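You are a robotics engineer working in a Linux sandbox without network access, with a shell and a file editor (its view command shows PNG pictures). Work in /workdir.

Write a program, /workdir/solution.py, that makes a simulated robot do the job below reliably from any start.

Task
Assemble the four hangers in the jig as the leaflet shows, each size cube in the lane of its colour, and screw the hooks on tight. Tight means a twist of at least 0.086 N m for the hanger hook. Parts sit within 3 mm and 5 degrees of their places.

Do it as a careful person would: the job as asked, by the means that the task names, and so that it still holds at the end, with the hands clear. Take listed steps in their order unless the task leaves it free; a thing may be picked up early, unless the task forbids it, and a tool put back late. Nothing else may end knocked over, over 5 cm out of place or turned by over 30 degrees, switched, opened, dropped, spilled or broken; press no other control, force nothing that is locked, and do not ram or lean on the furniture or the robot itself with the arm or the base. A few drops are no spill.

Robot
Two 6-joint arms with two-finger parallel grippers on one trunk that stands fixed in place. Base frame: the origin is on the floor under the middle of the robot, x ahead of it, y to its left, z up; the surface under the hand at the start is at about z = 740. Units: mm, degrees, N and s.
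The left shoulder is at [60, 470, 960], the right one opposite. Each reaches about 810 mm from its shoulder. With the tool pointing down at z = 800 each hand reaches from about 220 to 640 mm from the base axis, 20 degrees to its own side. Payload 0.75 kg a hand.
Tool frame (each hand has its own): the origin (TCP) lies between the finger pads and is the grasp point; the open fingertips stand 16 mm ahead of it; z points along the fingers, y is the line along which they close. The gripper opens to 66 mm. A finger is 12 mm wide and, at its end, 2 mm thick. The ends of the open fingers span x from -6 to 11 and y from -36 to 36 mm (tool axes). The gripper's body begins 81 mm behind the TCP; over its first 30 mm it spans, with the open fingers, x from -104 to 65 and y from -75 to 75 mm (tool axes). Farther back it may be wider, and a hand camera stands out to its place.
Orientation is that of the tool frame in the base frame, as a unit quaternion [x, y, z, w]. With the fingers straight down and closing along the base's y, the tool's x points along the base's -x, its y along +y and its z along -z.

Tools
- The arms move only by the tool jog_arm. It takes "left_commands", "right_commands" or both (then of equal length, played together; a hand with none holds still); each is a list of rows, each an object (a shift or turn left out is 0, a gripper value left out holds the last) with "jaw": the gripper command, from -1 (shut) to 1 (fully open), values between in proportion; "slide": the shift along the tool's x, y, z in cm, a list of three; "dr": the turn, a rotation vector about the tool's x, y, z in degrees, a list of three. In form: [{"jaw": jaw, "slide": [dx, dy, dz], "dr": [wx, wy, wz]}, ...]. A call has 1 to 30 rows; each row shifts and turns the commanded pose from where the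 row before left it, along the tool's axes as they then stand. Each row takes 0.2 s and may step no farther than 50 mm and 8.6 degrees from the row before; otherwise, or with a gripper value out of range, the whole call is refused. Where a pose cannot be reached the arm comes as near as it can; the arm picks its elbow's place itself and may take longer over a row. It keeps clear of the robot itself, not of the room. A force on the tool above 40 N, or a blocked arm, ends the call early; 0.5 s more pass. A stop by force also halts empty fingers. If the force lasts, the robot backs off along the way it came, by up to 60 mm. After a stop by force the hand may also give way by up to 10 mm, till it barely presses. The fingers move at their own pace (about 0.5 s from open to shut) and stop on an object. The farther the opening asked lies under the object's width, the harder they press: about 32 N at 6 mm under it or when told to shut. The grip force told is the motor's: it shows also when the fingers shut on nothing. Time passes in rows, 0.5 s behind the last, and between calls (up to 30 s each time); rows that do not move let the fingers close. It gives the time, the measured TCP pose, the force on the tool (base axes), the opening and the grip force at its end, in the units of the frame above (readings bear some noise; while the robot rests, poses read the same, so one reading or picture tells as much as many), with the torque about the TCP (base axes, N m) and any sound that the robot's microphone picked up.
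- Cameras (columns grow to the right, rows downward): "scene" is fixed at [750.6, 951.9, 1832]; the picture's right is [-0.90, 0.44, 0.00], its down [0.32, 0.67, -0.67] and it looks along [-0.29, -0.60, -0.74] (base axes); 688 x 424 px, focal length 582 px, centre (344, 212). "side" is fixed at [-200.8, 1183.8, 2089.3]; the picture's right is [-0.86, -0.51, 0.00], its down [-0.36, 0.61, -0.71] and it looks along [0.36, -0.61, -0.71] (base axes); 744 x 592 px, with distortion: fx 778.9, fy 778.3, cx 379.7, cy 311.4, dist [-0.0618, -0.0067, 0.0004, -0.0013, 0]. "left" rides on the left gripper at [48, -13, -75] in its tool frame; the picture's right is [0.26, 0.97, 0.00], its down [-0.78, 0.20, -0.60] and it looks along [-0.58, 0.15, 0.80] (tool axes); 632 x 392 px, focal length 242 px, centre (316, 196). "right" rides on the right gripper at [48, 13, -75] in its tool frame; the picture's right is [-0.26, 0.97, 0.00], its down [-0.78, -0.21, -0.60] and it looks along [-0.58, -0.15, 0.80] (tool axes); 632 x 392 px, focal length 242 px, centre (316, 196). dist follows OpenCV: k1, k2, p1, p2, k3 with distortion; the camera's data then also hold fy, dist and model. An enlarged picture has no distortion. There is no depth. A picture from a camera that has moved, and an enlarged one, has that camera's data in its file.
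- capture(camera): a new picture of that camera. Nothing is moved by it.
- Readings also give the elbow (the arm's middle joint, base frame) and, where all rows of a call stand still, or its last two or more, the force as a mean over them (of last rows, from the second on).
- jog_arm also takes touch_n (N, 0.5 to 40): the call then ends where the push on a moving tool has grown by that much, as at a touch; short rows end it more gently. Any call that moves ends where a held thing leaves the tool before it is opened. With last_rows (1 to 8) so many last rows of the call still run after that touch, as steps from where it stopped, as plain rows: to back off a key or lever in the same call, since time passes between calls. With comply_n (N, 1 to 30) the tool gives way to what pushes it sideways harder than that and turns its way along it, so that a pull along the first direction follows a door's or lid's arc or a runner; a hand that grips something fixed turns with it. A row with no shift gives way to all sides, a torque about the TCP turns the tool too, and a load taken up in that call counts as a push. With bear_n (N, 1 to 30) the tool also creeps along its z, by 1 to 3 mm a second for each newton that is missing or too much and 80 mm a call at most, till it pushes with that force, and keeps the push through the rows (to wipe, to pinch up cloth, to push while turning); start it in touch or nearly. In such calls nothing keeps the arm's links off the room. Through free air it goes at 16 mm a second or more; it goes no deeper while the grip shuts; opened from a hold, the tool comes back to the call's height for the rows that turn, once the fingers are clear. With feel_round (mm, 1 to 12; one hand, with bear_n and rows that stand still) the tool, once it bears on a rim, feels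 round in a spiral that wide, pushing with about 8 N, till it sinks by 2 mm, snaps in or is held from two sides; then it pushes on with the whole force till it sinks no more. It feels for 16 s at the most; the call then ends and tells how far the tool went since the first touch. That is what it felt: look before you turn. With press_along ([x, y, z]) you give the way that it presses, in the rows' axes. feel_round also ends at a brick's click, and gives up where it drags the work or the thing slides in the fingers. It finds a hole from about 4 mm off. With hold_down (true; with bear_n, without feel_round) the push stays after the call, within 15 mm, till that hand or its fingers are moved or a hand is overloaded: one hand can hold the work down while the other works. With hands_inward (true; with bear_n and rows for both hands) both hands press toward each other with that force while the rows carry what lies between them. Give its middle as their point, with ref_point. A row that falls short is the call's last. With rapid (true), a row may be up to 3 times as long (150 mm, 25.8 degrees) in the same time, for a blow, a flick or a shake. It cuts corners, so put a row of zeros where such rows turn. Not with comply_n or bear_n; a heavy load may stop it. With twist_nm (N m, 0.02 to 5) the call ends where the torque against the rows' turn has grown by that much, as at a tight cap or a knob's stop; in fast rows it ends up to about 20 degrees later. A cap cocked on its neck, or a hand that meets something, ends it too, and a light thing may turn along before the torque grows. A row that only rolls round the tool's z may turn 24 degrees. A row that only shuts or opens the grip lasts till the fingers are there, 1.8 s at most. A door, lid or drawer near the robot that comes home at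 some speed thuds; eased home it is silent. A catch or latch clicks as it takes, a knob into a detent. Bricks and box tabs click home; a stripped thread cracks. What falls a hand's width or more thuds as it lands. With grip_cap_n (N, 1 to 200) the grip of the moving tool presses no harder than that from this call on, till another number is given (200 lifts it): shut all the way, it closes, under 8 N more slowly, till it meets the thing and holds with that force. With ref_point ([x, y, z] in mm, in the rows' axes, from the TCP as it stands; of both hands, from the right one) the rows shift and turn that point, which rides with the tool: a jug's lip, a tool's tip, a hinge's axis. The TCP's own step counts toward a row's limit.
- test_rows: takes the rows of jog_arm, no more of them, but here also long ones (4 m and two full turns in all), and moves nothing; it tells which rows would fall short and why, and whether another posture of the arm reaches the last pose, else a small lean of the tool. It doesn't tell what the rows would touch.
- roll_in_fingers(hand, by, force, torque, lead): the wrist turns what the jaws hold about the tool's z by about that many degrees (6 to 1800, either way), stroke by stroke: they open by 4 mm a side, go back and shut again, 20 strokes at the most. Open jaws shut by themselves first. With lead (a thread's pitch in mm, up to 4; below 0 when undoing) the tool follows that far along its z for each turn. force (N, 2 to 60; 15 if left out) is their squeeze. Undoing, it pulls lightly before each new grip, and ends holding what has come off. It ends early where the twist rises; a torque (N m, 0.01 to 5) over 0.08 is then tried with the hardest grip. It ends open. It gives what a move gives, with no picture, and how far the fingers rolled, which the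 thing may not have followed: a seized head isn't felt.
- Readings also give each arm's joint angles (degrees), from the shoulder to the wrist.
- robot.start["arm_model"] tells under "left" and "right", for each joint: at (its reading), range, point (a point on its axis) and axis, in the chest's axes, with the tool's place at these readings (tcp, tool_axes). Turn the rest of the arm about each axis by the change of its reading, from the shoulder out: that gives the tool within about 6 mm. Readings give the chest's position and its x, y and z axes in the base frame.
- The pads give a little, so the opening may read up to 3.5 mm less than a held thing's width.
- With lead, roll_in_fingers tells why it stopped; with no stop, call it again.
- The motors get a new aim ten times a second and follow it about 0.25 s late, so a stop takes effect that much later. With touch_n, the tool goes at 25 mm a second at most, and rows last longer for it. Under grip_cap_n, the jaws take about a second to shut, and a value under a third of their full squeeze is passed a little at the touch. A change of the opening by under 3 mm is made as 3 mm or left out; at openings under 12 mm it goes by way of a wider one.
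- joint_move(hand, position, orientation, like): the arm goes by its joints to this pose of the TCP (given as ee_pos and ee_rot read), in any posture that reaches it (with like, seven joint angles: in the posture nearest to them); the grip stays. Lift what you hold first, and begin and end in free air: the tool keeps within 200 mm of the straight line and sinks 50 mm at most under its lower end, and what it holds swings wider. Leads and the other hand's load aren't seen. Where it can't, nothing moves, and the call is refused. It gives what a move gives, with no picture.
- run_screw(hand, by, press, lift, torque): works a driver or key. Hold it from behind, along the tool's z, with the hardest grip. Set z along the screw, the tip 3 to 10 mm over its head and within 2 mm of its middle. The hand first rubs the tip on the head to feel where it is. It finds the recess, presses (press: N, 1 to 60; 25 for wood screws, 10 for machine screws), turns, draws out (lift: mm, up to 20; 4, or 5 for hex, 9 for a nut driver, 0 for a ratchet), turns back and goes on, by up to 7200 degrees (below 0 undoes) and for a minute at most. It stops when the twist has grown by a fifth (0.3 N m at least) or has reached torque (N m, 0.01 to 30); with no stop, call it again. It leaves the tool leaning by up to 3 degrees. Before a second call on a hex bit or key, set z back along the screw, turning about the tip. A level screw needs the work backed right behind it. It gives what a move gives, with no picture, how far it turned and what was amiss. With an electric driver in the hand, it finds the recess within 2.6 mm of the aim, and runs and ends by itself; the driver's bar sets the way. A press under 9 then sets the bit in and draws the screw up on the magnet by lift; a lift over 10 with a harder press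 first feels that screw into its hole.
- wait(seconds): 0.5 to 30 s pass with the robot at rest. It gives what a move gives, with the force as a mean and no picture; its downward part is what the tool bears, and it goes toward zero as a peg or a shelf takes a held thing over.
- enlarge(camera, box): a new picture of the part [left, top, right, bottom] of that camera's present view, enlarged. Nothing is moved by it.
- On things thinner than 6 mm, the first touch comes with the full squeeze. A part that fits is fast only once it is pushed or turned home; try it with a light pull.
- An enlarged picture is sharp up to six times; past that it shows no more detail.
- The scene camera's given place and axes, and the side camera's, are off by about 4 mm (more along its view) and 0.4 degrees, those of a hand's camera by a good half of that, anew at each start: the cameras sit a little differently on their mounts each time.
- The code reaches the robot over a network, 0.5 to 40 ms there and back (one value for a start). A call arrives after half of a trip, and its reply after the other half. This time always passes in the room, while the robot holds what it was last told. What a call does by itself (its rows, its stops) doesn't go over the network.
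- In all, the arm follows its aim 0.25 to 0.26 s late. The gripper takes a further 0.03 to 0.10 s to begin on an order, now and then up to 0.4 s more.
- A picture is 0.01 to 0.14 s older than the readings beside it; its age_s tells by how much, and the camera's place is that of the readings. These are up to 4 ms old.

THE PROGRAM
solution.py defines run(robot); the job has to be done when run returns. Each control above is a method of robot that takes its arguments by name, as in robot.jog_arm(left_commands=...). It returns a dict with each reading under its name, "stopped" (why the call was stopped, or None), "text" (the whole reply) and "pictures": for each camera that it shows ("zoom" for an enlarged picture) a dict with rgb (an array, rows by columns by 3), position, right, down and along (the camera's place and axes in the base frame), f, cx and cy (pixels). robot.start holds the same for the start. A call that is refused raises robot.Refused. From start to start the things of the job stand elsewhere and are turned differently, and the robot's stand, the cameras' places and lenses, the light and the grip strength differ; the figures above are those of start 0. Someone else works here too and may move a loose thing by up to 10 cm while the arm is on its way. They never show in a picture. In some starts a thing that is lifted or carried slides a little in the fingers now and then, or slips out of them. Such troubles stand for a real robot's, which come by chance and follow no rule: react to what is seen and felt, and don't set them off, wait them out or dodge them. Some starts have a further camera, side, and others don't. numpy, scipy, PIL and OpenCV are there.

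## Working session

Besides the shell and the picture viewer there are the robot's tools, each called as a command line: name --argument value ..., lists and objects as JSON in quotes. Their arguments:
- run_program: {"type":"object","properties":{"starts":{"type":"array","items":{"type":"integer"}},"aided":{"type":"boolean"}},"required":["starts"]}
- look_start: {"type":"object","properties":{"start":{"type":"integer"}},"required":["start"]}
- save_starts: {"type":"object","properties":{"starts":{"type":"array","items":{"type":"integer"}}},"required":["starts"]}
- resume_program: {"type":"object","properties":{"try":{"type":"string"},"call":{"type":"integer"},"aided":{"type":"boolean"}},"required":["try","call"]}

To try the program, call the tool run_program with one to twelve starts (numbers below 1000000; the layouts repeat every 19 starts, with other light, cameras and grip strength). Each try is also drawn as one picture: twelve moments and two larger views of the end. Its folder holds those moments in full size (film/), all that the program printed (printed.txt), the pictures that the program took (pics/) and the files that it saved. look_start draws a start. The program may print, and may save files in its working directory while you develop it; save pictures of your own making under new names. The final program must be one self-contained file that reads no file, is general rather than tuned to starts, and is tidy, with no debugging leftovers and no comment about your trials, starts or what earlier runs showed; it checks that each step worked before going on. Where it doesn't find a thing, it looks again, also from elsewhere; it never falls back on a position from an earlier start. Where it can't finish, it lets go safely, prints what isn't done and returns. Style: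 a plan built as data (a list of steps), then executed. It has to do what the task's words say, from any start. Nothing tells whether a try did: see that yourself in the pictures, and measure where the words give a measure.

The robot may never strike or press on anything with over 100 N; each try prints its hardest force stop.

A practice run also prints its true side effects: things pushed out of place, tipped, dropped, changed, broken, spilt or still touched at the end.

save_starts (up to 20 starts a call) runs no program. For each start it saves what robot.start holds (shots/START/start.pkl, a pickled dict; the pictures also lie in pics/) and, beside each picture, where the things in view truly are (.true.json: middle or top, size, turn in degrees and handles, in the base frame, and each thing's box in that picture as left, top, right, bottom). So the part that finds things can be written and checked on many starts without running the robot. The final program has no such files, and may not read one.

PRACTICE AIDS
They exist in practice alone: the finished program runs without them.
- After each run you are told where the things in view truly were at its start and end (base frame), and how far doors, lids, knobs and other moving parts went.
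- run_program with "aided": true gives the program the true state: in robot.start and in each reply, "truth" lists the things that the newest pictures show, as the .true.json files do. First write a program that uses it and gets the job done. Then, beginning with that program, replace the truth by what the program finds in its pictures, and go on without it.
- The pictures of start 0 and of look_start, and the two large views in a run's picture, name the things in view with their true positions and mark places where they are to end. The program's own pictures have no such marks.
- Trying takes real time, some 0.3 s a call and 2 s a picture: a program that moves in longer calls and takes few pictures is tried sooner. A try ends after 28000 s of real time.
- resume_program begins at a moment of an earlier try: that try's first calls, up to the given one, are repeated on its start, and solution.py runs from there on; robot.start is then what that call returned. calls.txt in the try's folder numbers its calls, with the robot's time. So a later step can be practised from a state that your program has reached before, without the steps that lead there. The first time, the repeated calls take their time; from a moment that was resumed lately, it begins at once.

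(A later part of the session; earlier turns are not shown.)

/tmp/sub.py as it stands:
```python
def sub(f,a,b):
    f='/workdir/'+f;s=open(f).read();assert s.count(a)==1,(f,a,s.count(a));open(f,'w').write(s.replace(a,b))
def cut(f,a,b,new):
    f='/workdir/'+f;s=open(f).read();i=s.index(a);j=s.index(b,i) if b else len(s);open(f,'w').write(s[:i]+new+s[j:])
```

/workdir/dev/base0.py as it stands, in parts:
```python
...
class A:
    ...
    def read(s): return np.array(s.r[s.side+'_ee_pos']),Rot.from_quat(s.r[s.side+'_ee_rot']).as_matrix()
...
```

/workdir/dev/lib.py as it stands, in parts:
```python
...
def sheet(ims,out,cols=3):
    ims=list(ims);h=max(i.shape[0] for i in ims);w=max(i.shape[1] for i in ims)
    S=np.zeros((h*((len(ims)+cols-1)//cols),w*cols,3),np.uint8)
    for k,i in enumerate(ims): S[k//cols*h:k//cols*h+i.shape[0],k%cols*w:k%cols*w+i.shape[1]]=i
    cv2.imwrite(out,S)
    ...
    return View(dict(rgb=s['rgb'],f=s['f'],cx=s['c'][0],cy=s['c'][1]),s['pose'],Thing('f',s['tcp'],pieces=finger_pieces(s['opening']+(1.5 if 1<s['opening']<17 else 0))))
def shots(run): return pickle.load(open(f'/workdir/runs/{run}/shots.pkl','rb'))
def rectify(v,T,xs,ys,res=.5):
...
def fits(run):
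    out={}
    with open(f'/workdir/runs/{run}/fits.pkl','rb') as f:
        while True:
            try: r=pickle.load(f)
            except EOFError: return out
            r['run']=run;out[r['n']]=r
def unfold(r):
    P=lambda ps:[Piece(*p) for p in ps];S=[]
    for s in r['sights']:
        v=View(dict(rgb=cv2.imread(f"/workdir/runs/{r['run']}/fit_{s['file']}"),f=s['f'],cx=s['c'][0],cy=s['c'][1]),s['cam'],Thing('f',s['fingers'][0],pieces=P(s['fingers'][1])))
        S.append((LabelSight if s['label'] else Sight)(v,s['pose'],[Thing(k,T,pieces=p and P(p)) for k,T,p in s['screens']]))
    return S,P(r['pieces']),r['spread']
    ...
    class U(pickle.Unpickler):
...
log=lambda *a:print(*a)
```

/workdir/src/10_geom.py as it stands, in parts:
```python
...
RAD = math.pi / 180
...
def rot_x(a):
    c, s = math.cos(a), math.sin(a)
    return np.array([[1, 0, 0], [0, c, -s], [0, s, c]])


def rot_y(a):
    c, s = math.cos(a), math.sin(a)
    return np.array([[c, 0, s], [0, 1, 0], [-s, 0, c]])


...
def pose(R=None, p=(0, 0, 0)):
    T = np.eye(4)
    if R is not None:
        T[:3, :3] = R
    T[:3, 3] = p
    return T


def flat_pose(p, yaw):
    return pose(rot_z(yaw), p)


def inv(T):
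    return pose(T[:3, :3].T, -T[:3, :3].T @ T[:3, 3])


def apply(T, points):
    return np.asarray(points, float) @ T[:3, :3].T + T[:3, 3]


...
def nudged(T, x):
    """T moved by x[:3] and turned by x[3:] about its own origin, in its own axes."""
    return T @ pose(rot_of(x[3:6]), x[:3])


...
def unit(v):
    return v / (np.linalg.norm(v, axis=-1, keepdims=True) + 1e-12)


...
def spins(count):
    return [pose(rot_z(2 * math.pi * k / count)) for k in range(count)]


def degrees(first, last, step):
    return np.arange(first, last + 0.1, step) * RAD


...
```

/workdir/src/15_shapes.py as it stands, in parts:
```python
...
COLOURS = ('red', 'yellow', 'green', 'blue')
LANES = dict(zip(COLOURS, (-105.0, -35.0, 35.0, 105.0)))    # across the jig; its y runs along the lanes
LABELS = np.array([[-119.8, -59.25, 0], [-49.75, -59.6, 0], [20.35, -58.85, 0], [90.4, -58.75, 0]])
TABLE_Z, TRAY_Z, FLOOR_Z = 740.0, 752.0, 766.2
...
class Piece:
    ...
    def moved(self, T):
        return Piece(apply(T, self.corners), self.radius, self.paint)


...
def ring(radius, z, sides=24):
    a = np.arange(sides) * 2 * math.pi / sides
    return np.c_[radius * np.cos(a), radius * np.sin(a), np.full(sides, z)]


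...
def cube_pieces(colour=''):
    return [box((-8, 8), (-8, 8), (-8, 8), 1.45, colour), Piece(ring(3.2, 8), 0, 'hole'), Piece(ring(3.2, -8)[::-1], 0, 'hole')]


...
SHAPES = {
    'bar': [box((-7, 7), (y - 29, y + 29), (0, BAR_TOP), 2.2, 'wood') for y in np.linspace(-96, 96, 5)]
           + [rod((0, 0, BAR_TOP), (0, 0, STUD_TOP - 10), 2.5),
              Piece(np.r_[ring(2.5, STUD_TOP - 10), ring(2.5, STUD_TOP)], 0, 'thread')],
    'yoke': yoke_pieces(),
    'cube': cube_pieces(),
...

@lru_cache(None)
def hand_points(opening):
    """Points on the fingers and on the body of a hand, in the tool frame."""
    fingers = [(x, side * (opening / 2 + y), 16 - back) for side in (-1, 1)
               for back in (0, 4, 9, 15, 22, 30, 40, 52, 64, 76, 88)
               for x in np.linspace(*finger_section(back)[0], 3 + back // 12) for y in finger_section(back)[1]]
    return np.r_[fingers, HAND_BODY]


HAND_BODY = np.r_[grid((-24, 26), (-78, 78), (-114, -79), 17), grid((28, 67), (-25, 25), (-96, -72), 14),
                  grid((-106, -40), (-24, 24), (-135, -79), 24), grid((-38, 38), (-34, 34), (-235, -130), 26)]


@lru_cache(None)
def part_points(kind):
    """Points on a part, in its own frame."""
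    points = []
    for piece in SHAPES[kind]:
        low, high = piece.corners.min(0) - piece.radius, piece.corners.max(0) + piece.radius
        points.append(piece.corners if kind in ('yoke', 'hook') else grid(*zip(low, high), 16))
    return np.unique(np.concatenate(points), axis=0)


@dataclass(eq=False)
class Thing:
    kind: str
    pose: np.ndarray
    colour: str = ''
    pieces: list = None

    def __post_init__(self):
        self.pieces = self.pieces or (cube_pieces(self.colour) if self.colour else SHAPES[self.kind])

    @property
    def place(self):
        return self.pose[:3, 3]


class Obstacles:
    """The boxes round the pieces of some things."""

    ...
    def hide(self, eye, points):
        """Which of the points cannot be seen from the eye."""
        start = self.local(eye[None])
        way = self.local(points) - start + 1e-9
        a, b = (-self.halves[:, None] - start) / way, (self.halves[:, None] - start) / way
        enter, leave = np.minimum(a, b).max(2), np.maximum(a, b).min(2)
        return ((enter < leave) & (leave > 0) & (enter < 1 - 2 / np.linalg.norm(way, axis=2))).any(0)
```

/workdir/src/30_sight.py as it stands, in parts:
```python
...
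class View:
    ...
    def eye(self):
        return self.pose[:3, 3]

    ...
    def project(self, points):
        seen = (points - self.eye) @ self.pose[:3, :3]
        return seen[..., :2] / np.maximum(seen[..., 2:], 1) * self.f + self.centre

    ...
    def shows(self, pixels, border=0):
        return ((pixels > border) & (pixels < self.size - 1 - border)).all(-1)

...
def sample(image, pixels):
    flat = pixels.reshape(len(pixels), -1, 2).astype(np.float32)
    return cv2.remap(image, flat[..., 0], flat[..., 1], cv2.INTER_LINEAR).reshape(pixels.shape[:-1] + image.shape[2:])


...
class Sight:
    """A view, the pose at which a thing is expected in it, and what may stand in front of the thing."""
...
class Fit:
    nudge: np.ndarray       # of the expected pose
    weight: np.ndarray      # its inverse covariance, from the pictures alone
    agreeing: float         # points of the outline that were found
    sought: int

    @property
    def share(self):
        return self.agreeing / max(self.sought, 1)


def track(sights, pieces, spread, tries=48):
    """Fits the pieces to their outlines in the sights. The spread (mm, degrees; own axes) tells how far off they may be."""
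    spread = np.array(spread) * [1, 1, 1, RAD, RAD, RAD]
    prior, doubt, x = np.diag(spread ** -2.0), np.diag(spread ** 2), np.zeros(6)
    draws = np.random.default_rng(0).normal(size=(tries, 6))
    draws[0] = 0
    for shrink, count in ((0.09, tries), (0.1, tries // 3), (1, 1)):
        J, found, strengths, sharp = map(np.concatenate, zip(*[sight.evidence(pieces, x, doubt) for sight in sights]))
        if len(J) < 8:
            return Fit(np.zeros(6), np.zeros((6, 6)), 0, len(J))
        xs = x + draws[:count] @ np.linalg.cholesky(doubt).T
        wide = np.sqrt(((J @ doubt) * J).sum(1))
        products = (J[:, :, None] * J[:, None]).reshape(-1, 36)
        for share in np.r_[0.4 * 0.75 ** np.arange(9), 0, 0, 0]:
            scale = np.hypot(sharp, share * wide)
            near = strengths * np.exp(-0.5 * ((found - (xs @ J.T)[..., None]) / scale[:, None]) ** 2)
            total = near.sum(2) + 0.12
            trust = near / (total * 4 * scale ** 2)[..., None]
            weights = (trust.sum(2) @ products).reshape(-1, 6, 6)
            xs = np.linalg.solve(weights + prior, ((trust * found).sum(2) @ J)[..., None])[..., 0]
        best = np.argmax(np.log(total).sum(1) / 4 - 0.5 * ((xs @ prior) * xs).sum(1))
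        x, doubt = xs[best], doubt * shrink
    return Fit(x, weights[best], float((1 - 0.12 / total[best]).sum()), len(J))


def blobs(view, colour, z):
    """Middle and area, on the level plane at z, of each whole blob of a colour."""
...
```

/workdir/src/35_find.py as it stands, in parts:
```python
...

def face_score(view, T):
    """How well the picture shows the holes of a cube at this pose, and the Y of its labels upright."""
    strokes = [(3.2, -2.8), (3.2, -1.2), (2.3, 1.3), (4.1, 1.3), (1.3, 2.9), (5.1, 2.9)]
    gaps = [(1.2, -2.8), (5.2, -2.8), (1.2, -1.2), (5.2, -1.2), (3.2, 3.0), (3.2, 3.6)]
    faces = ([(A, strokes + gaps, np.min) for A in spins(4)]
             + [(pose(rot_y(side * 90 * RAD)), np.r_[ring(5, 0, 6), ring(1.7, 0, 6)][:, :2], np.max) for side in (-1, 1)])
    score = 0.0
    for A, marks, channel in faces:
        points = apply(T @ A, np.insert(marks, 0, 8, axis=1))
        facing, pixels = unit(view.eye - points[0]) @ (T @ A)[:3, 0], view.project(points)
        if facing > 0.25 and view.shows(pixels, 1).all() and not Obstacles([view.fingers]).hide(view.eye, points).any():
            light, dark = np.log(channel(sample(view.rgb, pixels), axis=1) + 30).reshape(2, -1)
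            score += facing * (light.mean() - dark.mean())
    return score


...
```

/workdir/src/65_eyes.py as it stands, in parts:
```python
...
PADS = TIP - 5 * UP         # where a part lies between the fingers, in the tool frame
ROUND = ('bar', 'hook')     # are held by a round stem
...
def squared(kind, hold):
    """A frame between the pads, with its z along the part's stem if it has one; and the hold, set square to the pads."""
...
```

View /tmp/s.png

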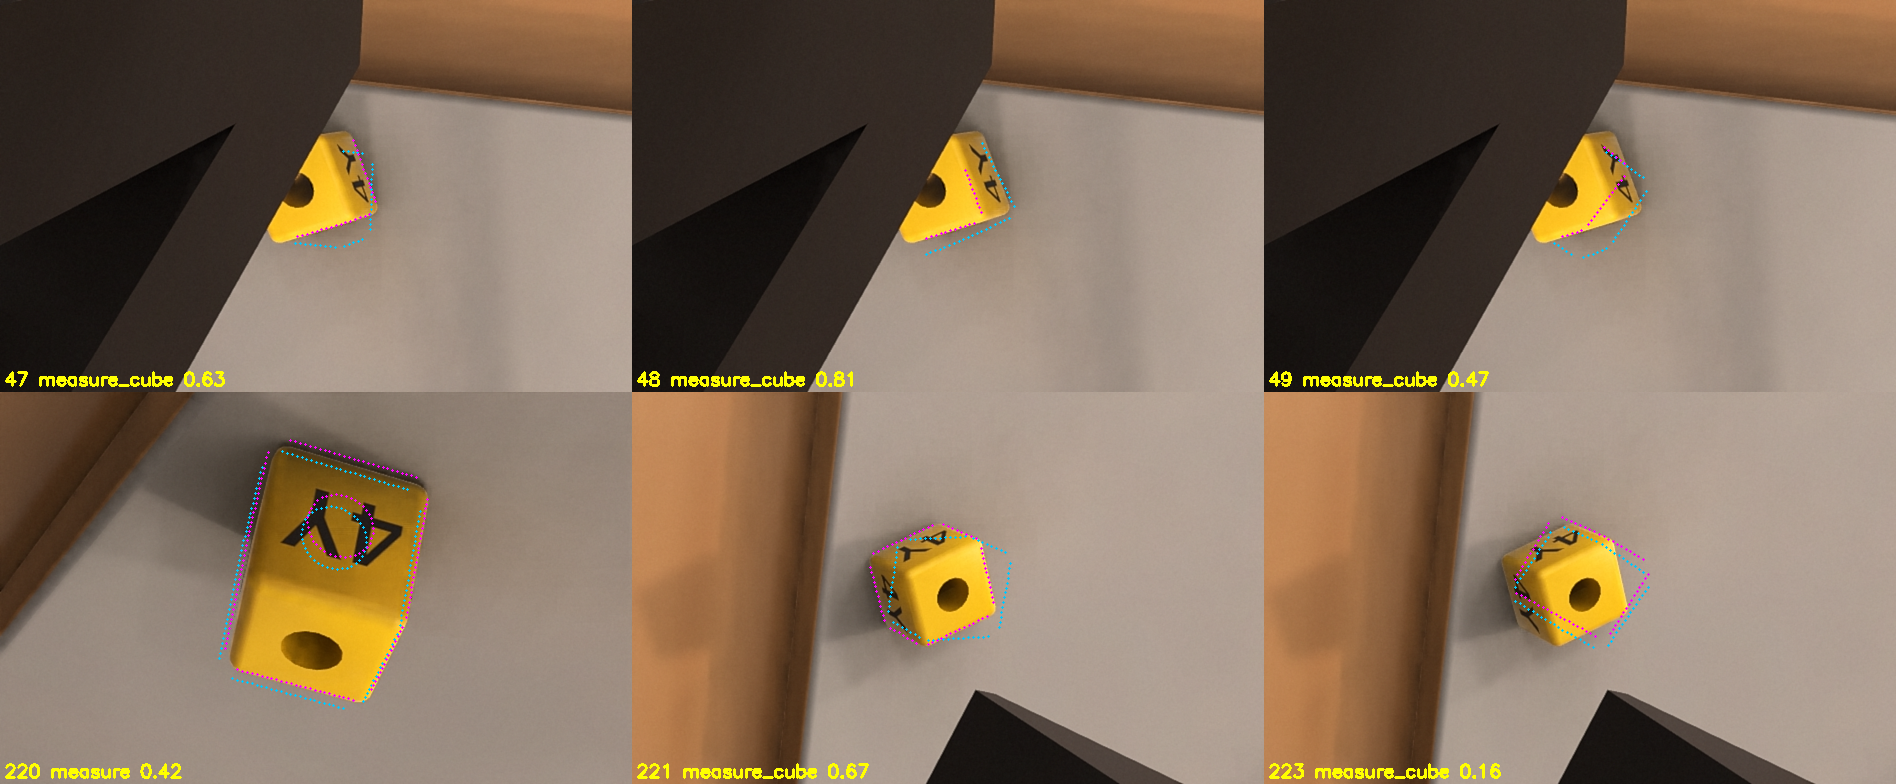

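```bash
cd /workdir; cat /tmp/sub.py; python3 - <<'E'
exec(open('/tmp/sub.py').read())
sub('src/30_sight.py',"""    sought: int

""","""    sought: int
    score: float            # how likely the fit is, on a log scale, for each point sought

""")
sub('src/30_sight.py',"return Fit(np.zeros(6), np.zeros((6, 6)), 0, len(J))","return Fit(np.zeros(6), np.zeros((6, 6)), 0, len(J), -math.inf)")
sub('src/30_sight.py',"""        best = np.argmax(np.log(total).sum(1) / 4 - 0.5 * ((xs @ prior) * xs).sum(1))
""","""        scores = np.log(total).sum(1) - 2 * ((xs @ prior) * xs).sum(1)
        best = np.argmax(scores)
""")
sub('src/30_sight.py',".sum()), len(J))\n\n\ndef blobs",".sum()), len(J), scores[best] / len(J))\n\n\ndef blobs")
E
cat >> dev/lib.py <<'E'
def kabsch(a,b):
    ca,cb=a.mean(0),b.mean(0);U,_,V=np.linalg.svd((b-cb).T@(a-ca));R=U@np.diag([1,1,np.linalg.det(U@V)])@V;return pose(R,cb-R@ca)
def kind_of(pcs): return {7:'bar',15:'yoke',3:'cube',11:'hook'}.get(len(pcs))
def carries(run):
    F=fits(run);out=[];last=None
    for n,r in F.items():
        if r['who'] in('<genexpr>','check_hold','<listcomp>') and len(r['pieces']) in (7,15,3,11) and r['spread'][1]==.7:
            if last and last['call']==r['call']: continue
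            if not last or any(F[k]['who']=='measure' for k in range(last['n'],n)): out.append([])
            out[-1].append(r);last=r
    return out
def hold_of(r):
    S,pcs,_=unfold(r);k=kind_of(pcs);tcp=S[0].view.fingers.pose
    return k,S,tcp,inv(tcp)@S[0].pose@kabsch(np.concatenate([p.corners for p in SHAPES[k]]),np.concatenate([p.corners for p in pcs])),pcs[0].paint
E
cat > /tmp/h.py <<'E'
exec(open('/workdir/dev/lib.py').read())
def trial(kind,S,tcp,ref,colour):
    frame,hold=squared(kind,ref)
    if kind not in ROUND:
        up=unit(tcp[2,:3]*(1,0,1));frame=pose(rot_y(math.atan2(up[0],up[2])),PADS)
    base=cube_pieces(colour) if kind=='cube' else SHAPES[kind]
    pieces=[p.moved(inv(frame)@hold) for p in base];spin=4 if kind in ROUND else .5
    out=[]
    for drop,sp in ((0,(.7,.7,.7,.5,.7,spin)),(4,(1,.7,3,.5,3,spin)),(11,(1.5,.7,3.5,.5,5,spin)),(19,(2,.7,3.5,.5,7,spin))):
        Fr=frame@pose(p=(0,0,-drop))
        f=track([Sight(s.view,tcp@Fr,s.screens) for s in S],pieces,sp);out.append((drop,f))
    return out
for run in sys.argv[1:]:
    for c in carries(run):
        k,S,tcp,H0,col=hold_of(c[0]);print(run,k,'tilt',round(math.acos(-tcp[2,2])/RAD))
        for r in c:
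            k,S,tcp,_,col=hold_of(r);o=trial(k,S,tcp,H0,col);f0=o[0][1];d,f=max(o[1:],key=lambda p:p[1].score)
            print(f"  {r['n']:3d} still {f0.nudge[0]:5.1f}{f0.nudge[2]:5.1f}{f0.nudge[4]/RAD:5.1f} sh {f0.share:.2f} | slid {f.nudge[0]:5.1f}{f.nudge[2]-d:6.1f}{f.nudge[4]/RAD:5.1f} sh {f.share:.2f} gain {f.score-f0.score:5.2f}")
E
time python3 /tmp/h.py 029_start0 029_start2
```

```text
def sub(f,a,b):
    f='/workdir/'+f;s=open(f).read();assert s.count(a)==1,(f,a,s.count(a));open(f,'w').write(s.replace(a,b))
def cut(f,a,b,new):
    f='/workdir/'+f;s=open(f).read();i=s.index(a);j=s.index(b,i) if b else len(s);open(f,'w').write(s[:i]+new+s[j:])
029_start0 bar tilt 45
   63 still   0.8 -0.8 -0.2 sh 0.74 | slid   0.9  -0.9 -0.2 sh 0.74 gain  0.00
   65 still  -0.5  0.6  0.4 sh 0.71 | slid  -0.5   0.6  0.4 sh 0.71 gain -0.02
   68 still   0.2 -0.8 -0.2 sh 0.73 | slid   0.2  -0.8 -0.2 sh 0.73 gain -0.00
   70 still  -0.3  0.6  0.4 sh 0.73 | slid  -0.3   0.6  0.4 sh 0.73 gain -0.01
029_start0 bar tilt 30
   75 still   0.8  0.1  0.3 sh 0.69 | slid   0.9   0.0  0.4 sh 0.69 gain  0.00
   77 still   0.7  0.3  0.1 sh 0.70 | slid   0.8   0.2  0.1 sh 0.71 gain  0.01
   80 still   0.6  0.3 -0.0 sh 0.71 | slid   0.7   0.3  0.0 sh 0.71 gain -0.02
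   82 still  -0.5  1.0  0.1 sh 0.71 | slid  -0.4   1.7  0.6 sh 0.71 gain -0.00
029_start0 bar tilt 22
   87 still   1.1 -1.6 -0.1 sh 0.70 | slid   2.1  -2.2  0.4 sh 0.71 gain  0.04
   89 still   0.8 -3.3  0.1 sh 0.65 | slid   1.2  -7.6 -1.8 sh 0.71 gain  0.26
   92 still   0.7 -3.5 -0.2 sh 0.66 | slid   1.5  -7.7 -1.7 sh 0.70 gain  0.24
   94 still   1.2 -3.2  0.3 sh 0.65 | slid   1.6  -7.8 -1.7 sh 0.70 gain  0.23
029_start0 bar tilt 8
   99 still   0.2 -0.0  0.1 sh 0.73 | slid   0.4  -0.4  0.4 sh 0.72 gain -0.02
  101 still  -1.1 -2.8 -0.1 sh 0.70 | slid   0.0  -5.1 -0.2 sh 0.72 gain  0.14
  104 still  -0.8 -2.8 -0.0 sh 0.70 | slid   0.1  -5.2 -0.1 sh 0.72 gain  0.12
  106 still   0.4 -2.6  0.9 sh 0.69 | slid   0.4  -4.9  0.2 sh 0.71 gain  0.14
029_start0 yoke tilt 40
  111 still  -0.1 -0.2 -0.5 sh 0.75 | slid  -0.7  -0.3 -0.8 sh 0.75 gain  0.00
029_start2 bar tilt 60
   60 still   0.3 -0.2  0.3 sh 0.68 | slid   0.7  -0.9 -0.3 sh 0.68 gain -0.00
   62 still   1.0 -0.7 -0.3 sh 0.61 | slid   1.2  -4.5 -4.9 sh 0.64 gain  0.05
   65 still  -0.3 -0.3 -0.9 sh 0.65 | slid  -0.2  -1.7 -2.5 sh 0.65 gain  0.04
   67 still  -0.4 -0.5 -0.8 sh 0.68 | slid  -0.4  -1.8 -2.4 sh 0.69 gain  0.04
029_start2 bar tilt 37
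   72 still   0.0  0.4 -0.1 sh 0.75 | slid   0.0   0.4 -0.1 sh 0.75 gain -0.01
   74 still  -0.7  0.6 -0.4 sh 0.75 | slid  -1.2   2.2  0.4 sh 0.73 gain -0.01
   77 still  -0.7  0.6 -0.4 sh 0.76 | slid  -0.9   0.6 -0.5 sh 0.75 gain -0.01
   79 still  -0.8  1.4  0.2 sh 0.76 | slid  -0.9   1.5  0.1 sh 0.76 gain  0.01
029_start2 bar tilt 23
   84 still   0.5 -0.9  0.2 sh 0.76 | slid   0.3  -1.7 -0.4 sh 0.75 gain  0.00
   86 still  -1.0  0.7 -0.4 sh 0.73 | slid  -1.2   1.4 -0.1 sh 0.74 gain  0.02
   89 still  -1.0  0.7 -0.4 sh 0.73 | slid  -1.5   1.0 -0.7 sh 0.73 gain  0.01
   91 still  -0.5  1.1  0.3 sh 0.70 | slid  -0.8   1.3  0.1 sh 0.70 gain -0.00
029_start2 bar tilt 15
   96 still   0.1 -0.0 -0.2 sh 0.76 | slid   0.1  -0.1 -0.2 sh 0.77 gain -0.00
   98 still  -0.5  1.3 -0.2 sh 0.78 | slid  -1.2   2.2 -0.4 sh 0.77 gain -0.00
  101 still  -0.5 -2.7  0.7 sh 0.75 | slid  -1.2  -4.0 -0.4 sh 0.77 gain  0.11
  103 still  -0.5 -2.6  1.2 sh 0.76 | slid  -0.3  -3.9  0.8 sh 0.77 gain  0.11
029_start2 yoke tilt 40
  108 still  -0.1 -0.9  0.5 sh 0.37 | slid   2.6 -16.0  2.9 sh 0.60 gain  0.55
  110 still  -0.0  1.0 -0.6 sh 0.31 | slid  -3.2 -19.2 -1.1 sh 0.73 gain  1.14
  113 still   0.5 -0.3 -0.2 sh 0.25 | slid  -0.7 -19.4 -8.5 sh 0.77 gain  1.31
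real	0m16.560s
user	0m30.248s
sys	0m0.376s
```

```bash
cd /workdir; python3 /tmp/h.py 029_start13 029_start3 029_start5 > /tmp/h.txt; awk '/tilt/{h=$0} /gain/{ if ($NF>0.045 || $7<0.6) {if(h){print h;h=""}; print}}' /tmp/h.txt; grep -c gain /tmp/h.txt; grep -A4 -E 'hook|cube' /tmp/h.txt | head -44
```

```text
029_start13 bar tilt 23
  124 still   0.3 -1.0 -0.5 sh 0.54 | slid   3.2 -10.9 -5.3 sh 0.62 gain  0.12
029_start13 cube tilt 50
  226 still  -0.2  0.5 -0.3 sh 0.48 | slid  -0.0   0.5 -0.7 sh 0.48 gain -0.01
029_start13 cube tilt 40
  233 still   0.4  1.0 -0.8 sh 0.53 | slid   0.7   0.8 -1.2 sh 0.52 gain -0.04
  240 still   0.7 -1.0 -0.4 sh 0.53 | slid   0.5  -1.3 -0.8 sh 0.55 gain  0.05
029_start13 cube tilt 24
  245 still   0.2  0.7 -0.1 sh 0.56 | slid  -0.1   1.0  3.3 sh 0.57 gain -0.01
  247 still   0.3  0.3 -0.0 sh 0.59 | slid   0.3   0.4 -0.2 sh 0.59 gain -0.02
029_start3 bar tilt 16
   93 still  -0.5 -0.5  0.6 sh 0.39 | slid   1.1 -14.2 -0.2 sh 0.76 gain  1.02
   95 still  -0.1 -0.8 -1.1 sh 0.38 | slid  -0.5 -12.6 -0.6 sh 0.76 gain  1.02
   98 still   0.3 -0.1  0.1 sh 0.39 | slid  -0.8 -12.4 -0.7 sh 0.77 gain  1.01
  100 still  -0.2 -1.0  0.6 sh 0.41 | slid  -0.1 -12.4 -0.1 sh 0.77 gain  0.97
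123
029_start13 cube tilt 0
  184 still   0.1 -0.5  0.1 sh 0.69 | slid   0.2  -0.6  0.2 sh 0.70 gain  0.00
  186 still   0.2 -0.6  0.2 sh 0.70 | slid   1.5  -2.4 -3.0 sh 0.70 gain -0.00
029_start13 cube tilt 40
  191 still  -0.2  0.3 -0.3 sh 0.77 | slid  -0.2   0.3 -0.4 sh 0.77 gain -0.03
  193 still  -0.4  0.3  0.7 sh 0.79 | slid  -0.5   0.3  1.0 sh 0.79 gain  0.01
  196 still  -0.3  0.2  0.7 sh 0.79 | slid  -0.4   0.3  0.9 sh 0.79 gain -0.01
  198 still  -0.2  0.2  0.6 sh 0.79 | slid  -0.3   0.2  0.8 sh 0.79 gain -0.01
029_start13 cube tilt 0
  203 still   0.5  0.3  0.3 sh 0.69 | slid   0.5   0.2  0.4 sh 0.68 gain -0.02
  205 still   0.4  0.3  0.3 sh 0.71 | slid   0.4   0.3  0.4 sh 0.72 gain -0.01
029_start13 cube tilt 25
  210 still  -1.2  0.5  0.4 sh 0.78 | slid  -1.4   0.6  0.3 sh 0.78 gain  0.00
  212 still  -1.4  0.6 -0.0 sh 0.80 | slid  -1.2   0.5  0.6 sh 0.81 gain  0.03
  215 still  -1.3  0.5 -0.1 sh 0.81 | slid  -1.4   0.6 -0.2 sh 0.82 gain  0.01
  217 still  -1.2  0.5  0.3 sh 0.81 | slid  -1.3   0.5  0.4 sh 0.81 gain  0.01
029_start13 cube tilt 50
  226 still  -0.2  0.5 -0.3 sh 0.48 | slid  -0.0   0.5 -0.7 sh 0.48 gain -0.01
  228 still   0.3 -0.1 -0.6 sh 0.65 | slid   0.1  -1.0 -2.0 sh 0.59 gain -0.16
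029_start13 cube tilt 40
  233 still   0.4  1.0 -0.8 sh 0.53 | slid   0.7   0.8 -1.2 sh 0.52 gain -0.04
  235 still   0.8 -0.8 -0.6 sh 0.65 | slid   0.7  -1.0 -0.8 sh 0.63 gain -0.01
  238 still   0.7 -1.0 -0.6 sh 0.66 | slid   0.6  -1.2 -0.8 sh 0.66 gain  0.04
  240 still   0.7 -1.0 -0.4 sh 0.53 | slid   0.5  -1.3 -0.8 sh 0.55 gain  0.05
029_start13 cube tilt 24
  245 still   0.2  0.7 -0.1 sh 0.56 | slid  -0.1   1.0  3.3 sh 0.57 gain -0.01
  247 still   0.3  0.3 -0.0 sh 0.59 | slid   0.3   0.4 -0.2 sh 0.59 gain -0.02
  250 still   0.3  0.3  0.1 sh 0.60 | slid   0.3   0.3 -0.1 sh 0.60 gain -0.02
  252 still   0.3  0.3  0.1 sh 0.63 | slid   0.3   0.3  0.5 sh 0.62 gain -0.03
029_start13 hook tilt 29
  257 still  -0.0 -0.8 -0.3 sh 0.75 | slid  -0.0  -1.0 -0.2 sh 0.74 gain -0.02
  259 still  -0.0 -0.4  0.1 sh 0.71 | slid   0.1   0.2 -1.1 sh 0.71 gain  0.01
  262 still   0.0  0.2  0.5 sh 0.71 | slid   0.2   0.3 -1.2 sh 0.71 gain -0.00
  264 still   0.1  0.2 -1.5 sh 0.73 | slid   0.1   0.2 -1.6 sh 0.73 gain  0.01
029_start13 hook tilt 20
  270 still   0.4  0.0  0.7 sh 0.76 | slid   0.4  -0.1  0.7 sh 0.76 gain -0.00
  272 still   0.3  0.8  0.6 sh 0.76 | slid   0.3   0.8  0.7 sh 0.76 gain -0.01
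  275 still   0.3  0.6  0.8 sh 0.76 | slid   0.3   0.6  0.9 sh 0.76 gain -0.00
  277 still   0.3  0.5  1.3 sh 0.77 | slid   0.3   0.6  1.4 sh 0.76 gain -0.00
029_start13 hook tilt 10
  283 still  -0.3  0.4  0.1 sh 0.77 | slid  -0.3   0.4  0.1 sh 0.77 gain -0.01
  285 still  -0.5  0.6  0.2 sh 0.75 | slid  -0.5   0.6  0.2 sh 0.76 gain -0.00
  288 still  -0.5  0.6  0.1 sh 0.77 | slid  -0.5   0.6  0.2 sh 0.76 gain -0.03
  290 still  -0.5  0.6  0.3 sh 0.75 | slid  -0.4   0.5  0.2 sh 0.76 gain -0.00
```

```bash
cd /workdir; cat > /tmp/c.py <<'E'
exec(open('/workdir/dev/lib.py').read())
import os
out=[]
for run in sorted(os.listdir('/workdir/runs')):
    if not os.path.exists(f'/workdir/runs/{run}/fits.pkl'): continue
    try: F=fits(run)
    except Exception as e: continue
    best={}
    for n,r in F.items():
        if r['pieces'][0][2] in COLOURS and len(r['pieces']) in(1,3) and r['spread'][1]!=.7 and r['share']>.4:
            k=r['call']
            if k not in best or r['share']*(len(r['pieces'])>0)>best[k]['share']: best[k]=r
    for r in best.values():
        try: S,pcs,sp=unfold(r)
        except Exception as e: continue
        s=S[0];T=nudged(s.pose,r['nudge'])@kabsch(SHAPES['cube'][0].corners,pcs[0].corners)
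        s.view.rgb=s.view.rgb
        out.append((run,r['n'],r['who'],s.view,T,r['share']))
print(len(out))
ims=[]
for run,n,who,v,T,sh in out:
    row=[]
    for A in spins(4)+[pose(rot_y(-90*RAD))]:
        P=T@A;f=unit(v.eye-apply(P,(8,0,0)))@P[:3,0]
        if f>.25:
            Y,Z=np.meshgrid(np.arange(-8,8,.25),np.arange(8,-8,-.25));row.append(sample(v.rgb,v.project(apply(P,np.stack([0*Y+8,Y,Z],-1))))[...,::-1].astype(np.uint8))
    im=np.zeros((78,192,3),np.uint8)
    for i,a in enumerate(row[:3]): im[14:,64*i:64*i+64]=a
    ways=[np.eye(4),pose(rot_x(math.pi))]+[A@pose(rot_x(90*RAD)) for A in spins(4)]
    sc=[face_score(v,T@A) for A in ways]
    cv2.putText(im,f'{run[:3]} {n} {sc[0]:.2f} {sc[1]:.2f} {max(sc[2:]):.2f}',(1,11),0,.4,(255,255,255) if np.argmax(sc)==0 else (0,0,255),1);ims.append(im)
sheet(ims[-96:],'/tmp/s.png',8)
E
python3 /tmp/c.py
```

```text
93
```

View /tmp/s.png

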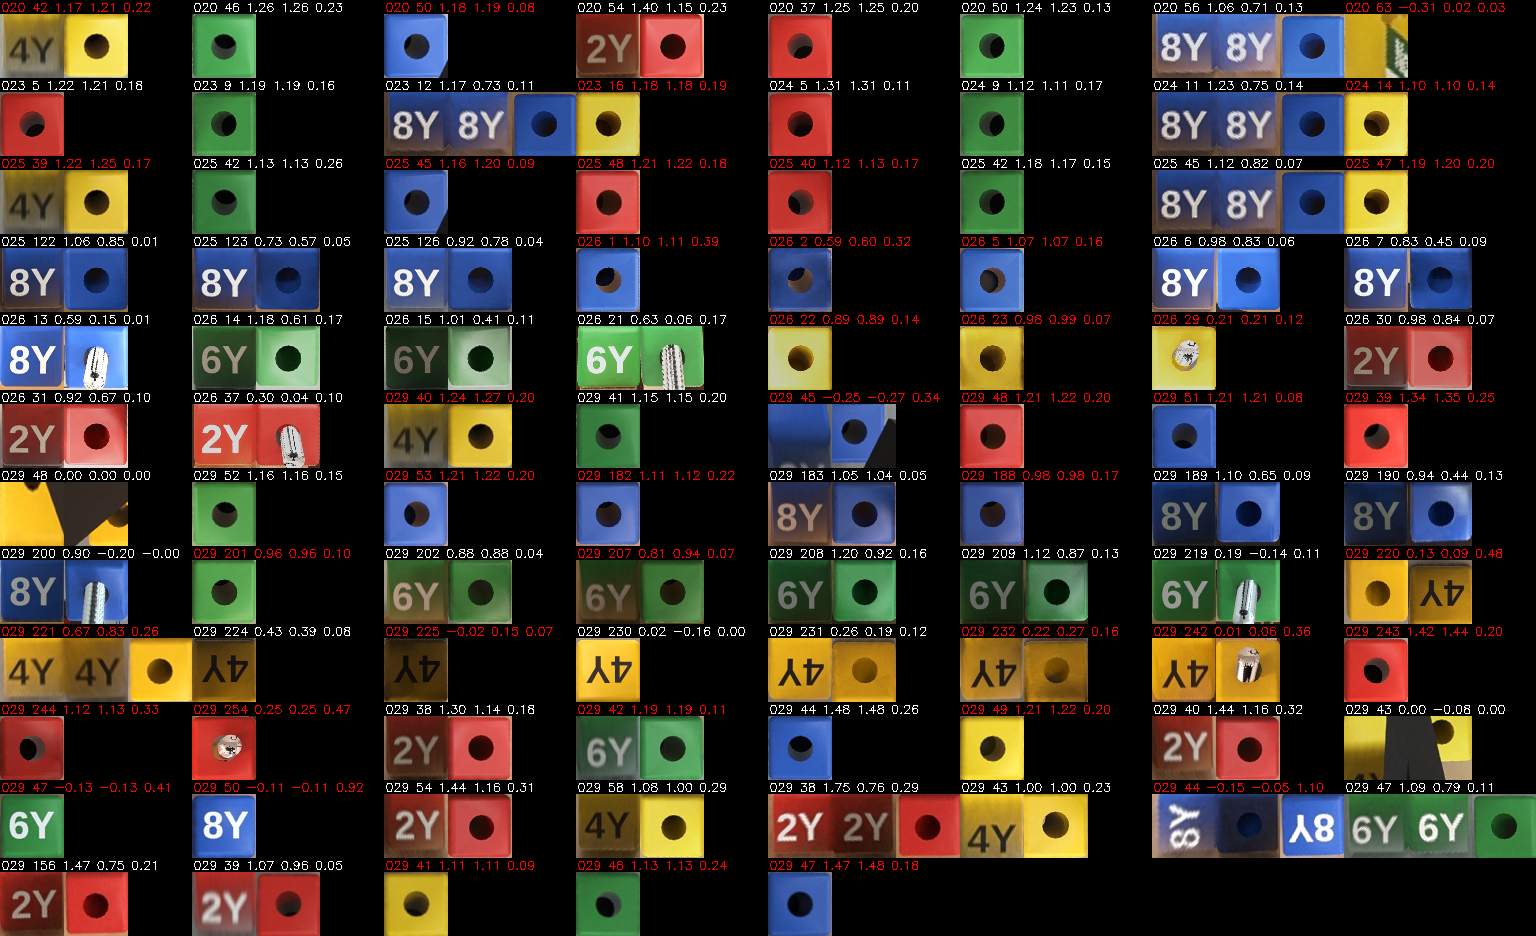

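```bash
cd /workdir; python3 - <<'E'
exec(open('/tmp/sub.py').read())
cut('src/35_find.py','def face_score(view, T):',None,'''@lru_cache(None)
def face_pattern(text, ink):
    """The middle of a cube's face, at four pixels a millimetre: its label, or its hole if there is no text."""
    pattern = np.zeros((54, 54), np.float32)
    for glyph, (left, right) in zip(text, ((2, 24), (26, 52))):
        drawn = cv2.putText(np.zeros((80, 80), np.uint8), glyph, (10, 65), cv2.FONT_HERSHEY_SIMPLEX, 2, 255, 8)
        x, y, width, height = cv2.boundingRect(drawn)
        pattern[13:42, left:right] = cv2.resize(drawn[y:y + height, x:x + width], (right - left, 29), interpolation=cv2.INTER_AREA)
    return cv2.GaussianBlur(ink * (pattern if text else cv2.circle(pattern, (27, 27), 13, 255, -1)), (0, 0), 1.2)


def face_score(view, T, colour):
    """How well the picture shows the holes of a cube at this pose, and its labels upright."""
    faces = ([(A, face_pattern(SIZES[colour], -1 if colour == 'yellow' else 1), np.min) for A in spins(4)]
             + [(pose(rot_y(side * 90 * RAD)), face_pattern('', -1), np.max) for side in (-1, 1)])
    marks = np.stack(np.meshgrid([8], np.linspace(-8, 8, 65), np.linspace(8, -8, 65)), -1)[:, 0].transpose(1, 0, 2)
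    score = 0.0
    for A, pattern, channel in faces:
        points = apply(T @ A, marks)
        facing, pixels = unit(view.eye - points[32, 32]) @ (T @ A)[:3, 0], view.project(points)
        if (facing > 0.25 and view.shows(pixels, 1).all()
                and not Obstacles([view.fingers]).hide(view.eye, points[8::24, 8::24].reshape(-1, 3)).any()):
            rgb = sample(view.rgb, pixels)
            score += facing * cv2.matchTemplate(rgb.max(2) if colour == 'yellow' else channel(rgb, axis=2), pattern, cv2.TM_CCOEFF_NORMED).max()
    return score


def way_up(view, T, colour):
    """Of the poses that give a cube the same outline as T, the one that its faces show; in doubt T itself."""
    ways = [np.eye(4), pose(rot_x(math.pi))] + [A @ pose(rot_x(90 * RAD)) for A in spins(4)]
    return T @ max(ways, key=lambda A: face_score(view, T @ A, colour) + 0.08 * (A is ways[0]))


def measure_cube(view, colour, place, screens):
    """The pose of the cube that stands near the place, in plain view; or None."""
    if Obstacles([view.fingers]).hide(view.eye, place + ring(14, 0, 8)).any():
        return None
    starts = [flat_pose(place, yaw) for yaw in degrees(0, 60, 30)]
    fits = [(T, track([Sight(view, T, screens)], cube_pieces(colour)[:1], (4, 4, 1.5, 0.3, 0.3, 12), 24)) for T in starts]
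    T, fit = max(fits, key=lambda pair: pair[1].agreeing)
    return way_up(view, nudged(T, fit.nudge), colour) if fit.agreeing > 12 and fit.share > 0.55 else None
''')
sub('src/15_shapes.py',"LABELS = np","SIZES = dict(zip(COLOURS, ('2Y', '4Y', '6Y', '8Y')))\nLABELS = np")
s=open('/tmp/c.py').read().replace("out.append((run,r['n'],r['who'],","out.append((run,r['n'],pcs[0].paint,").replace("face_score(v,T@A)","face_score(v,T@A,who)").replace("np.argmax(sc)==0","sc[0]+.08>max(sc[1:])")
open('/tmp/c.py','w').write(s)
E
python3 /tmp/c.py
```

```text
93
```

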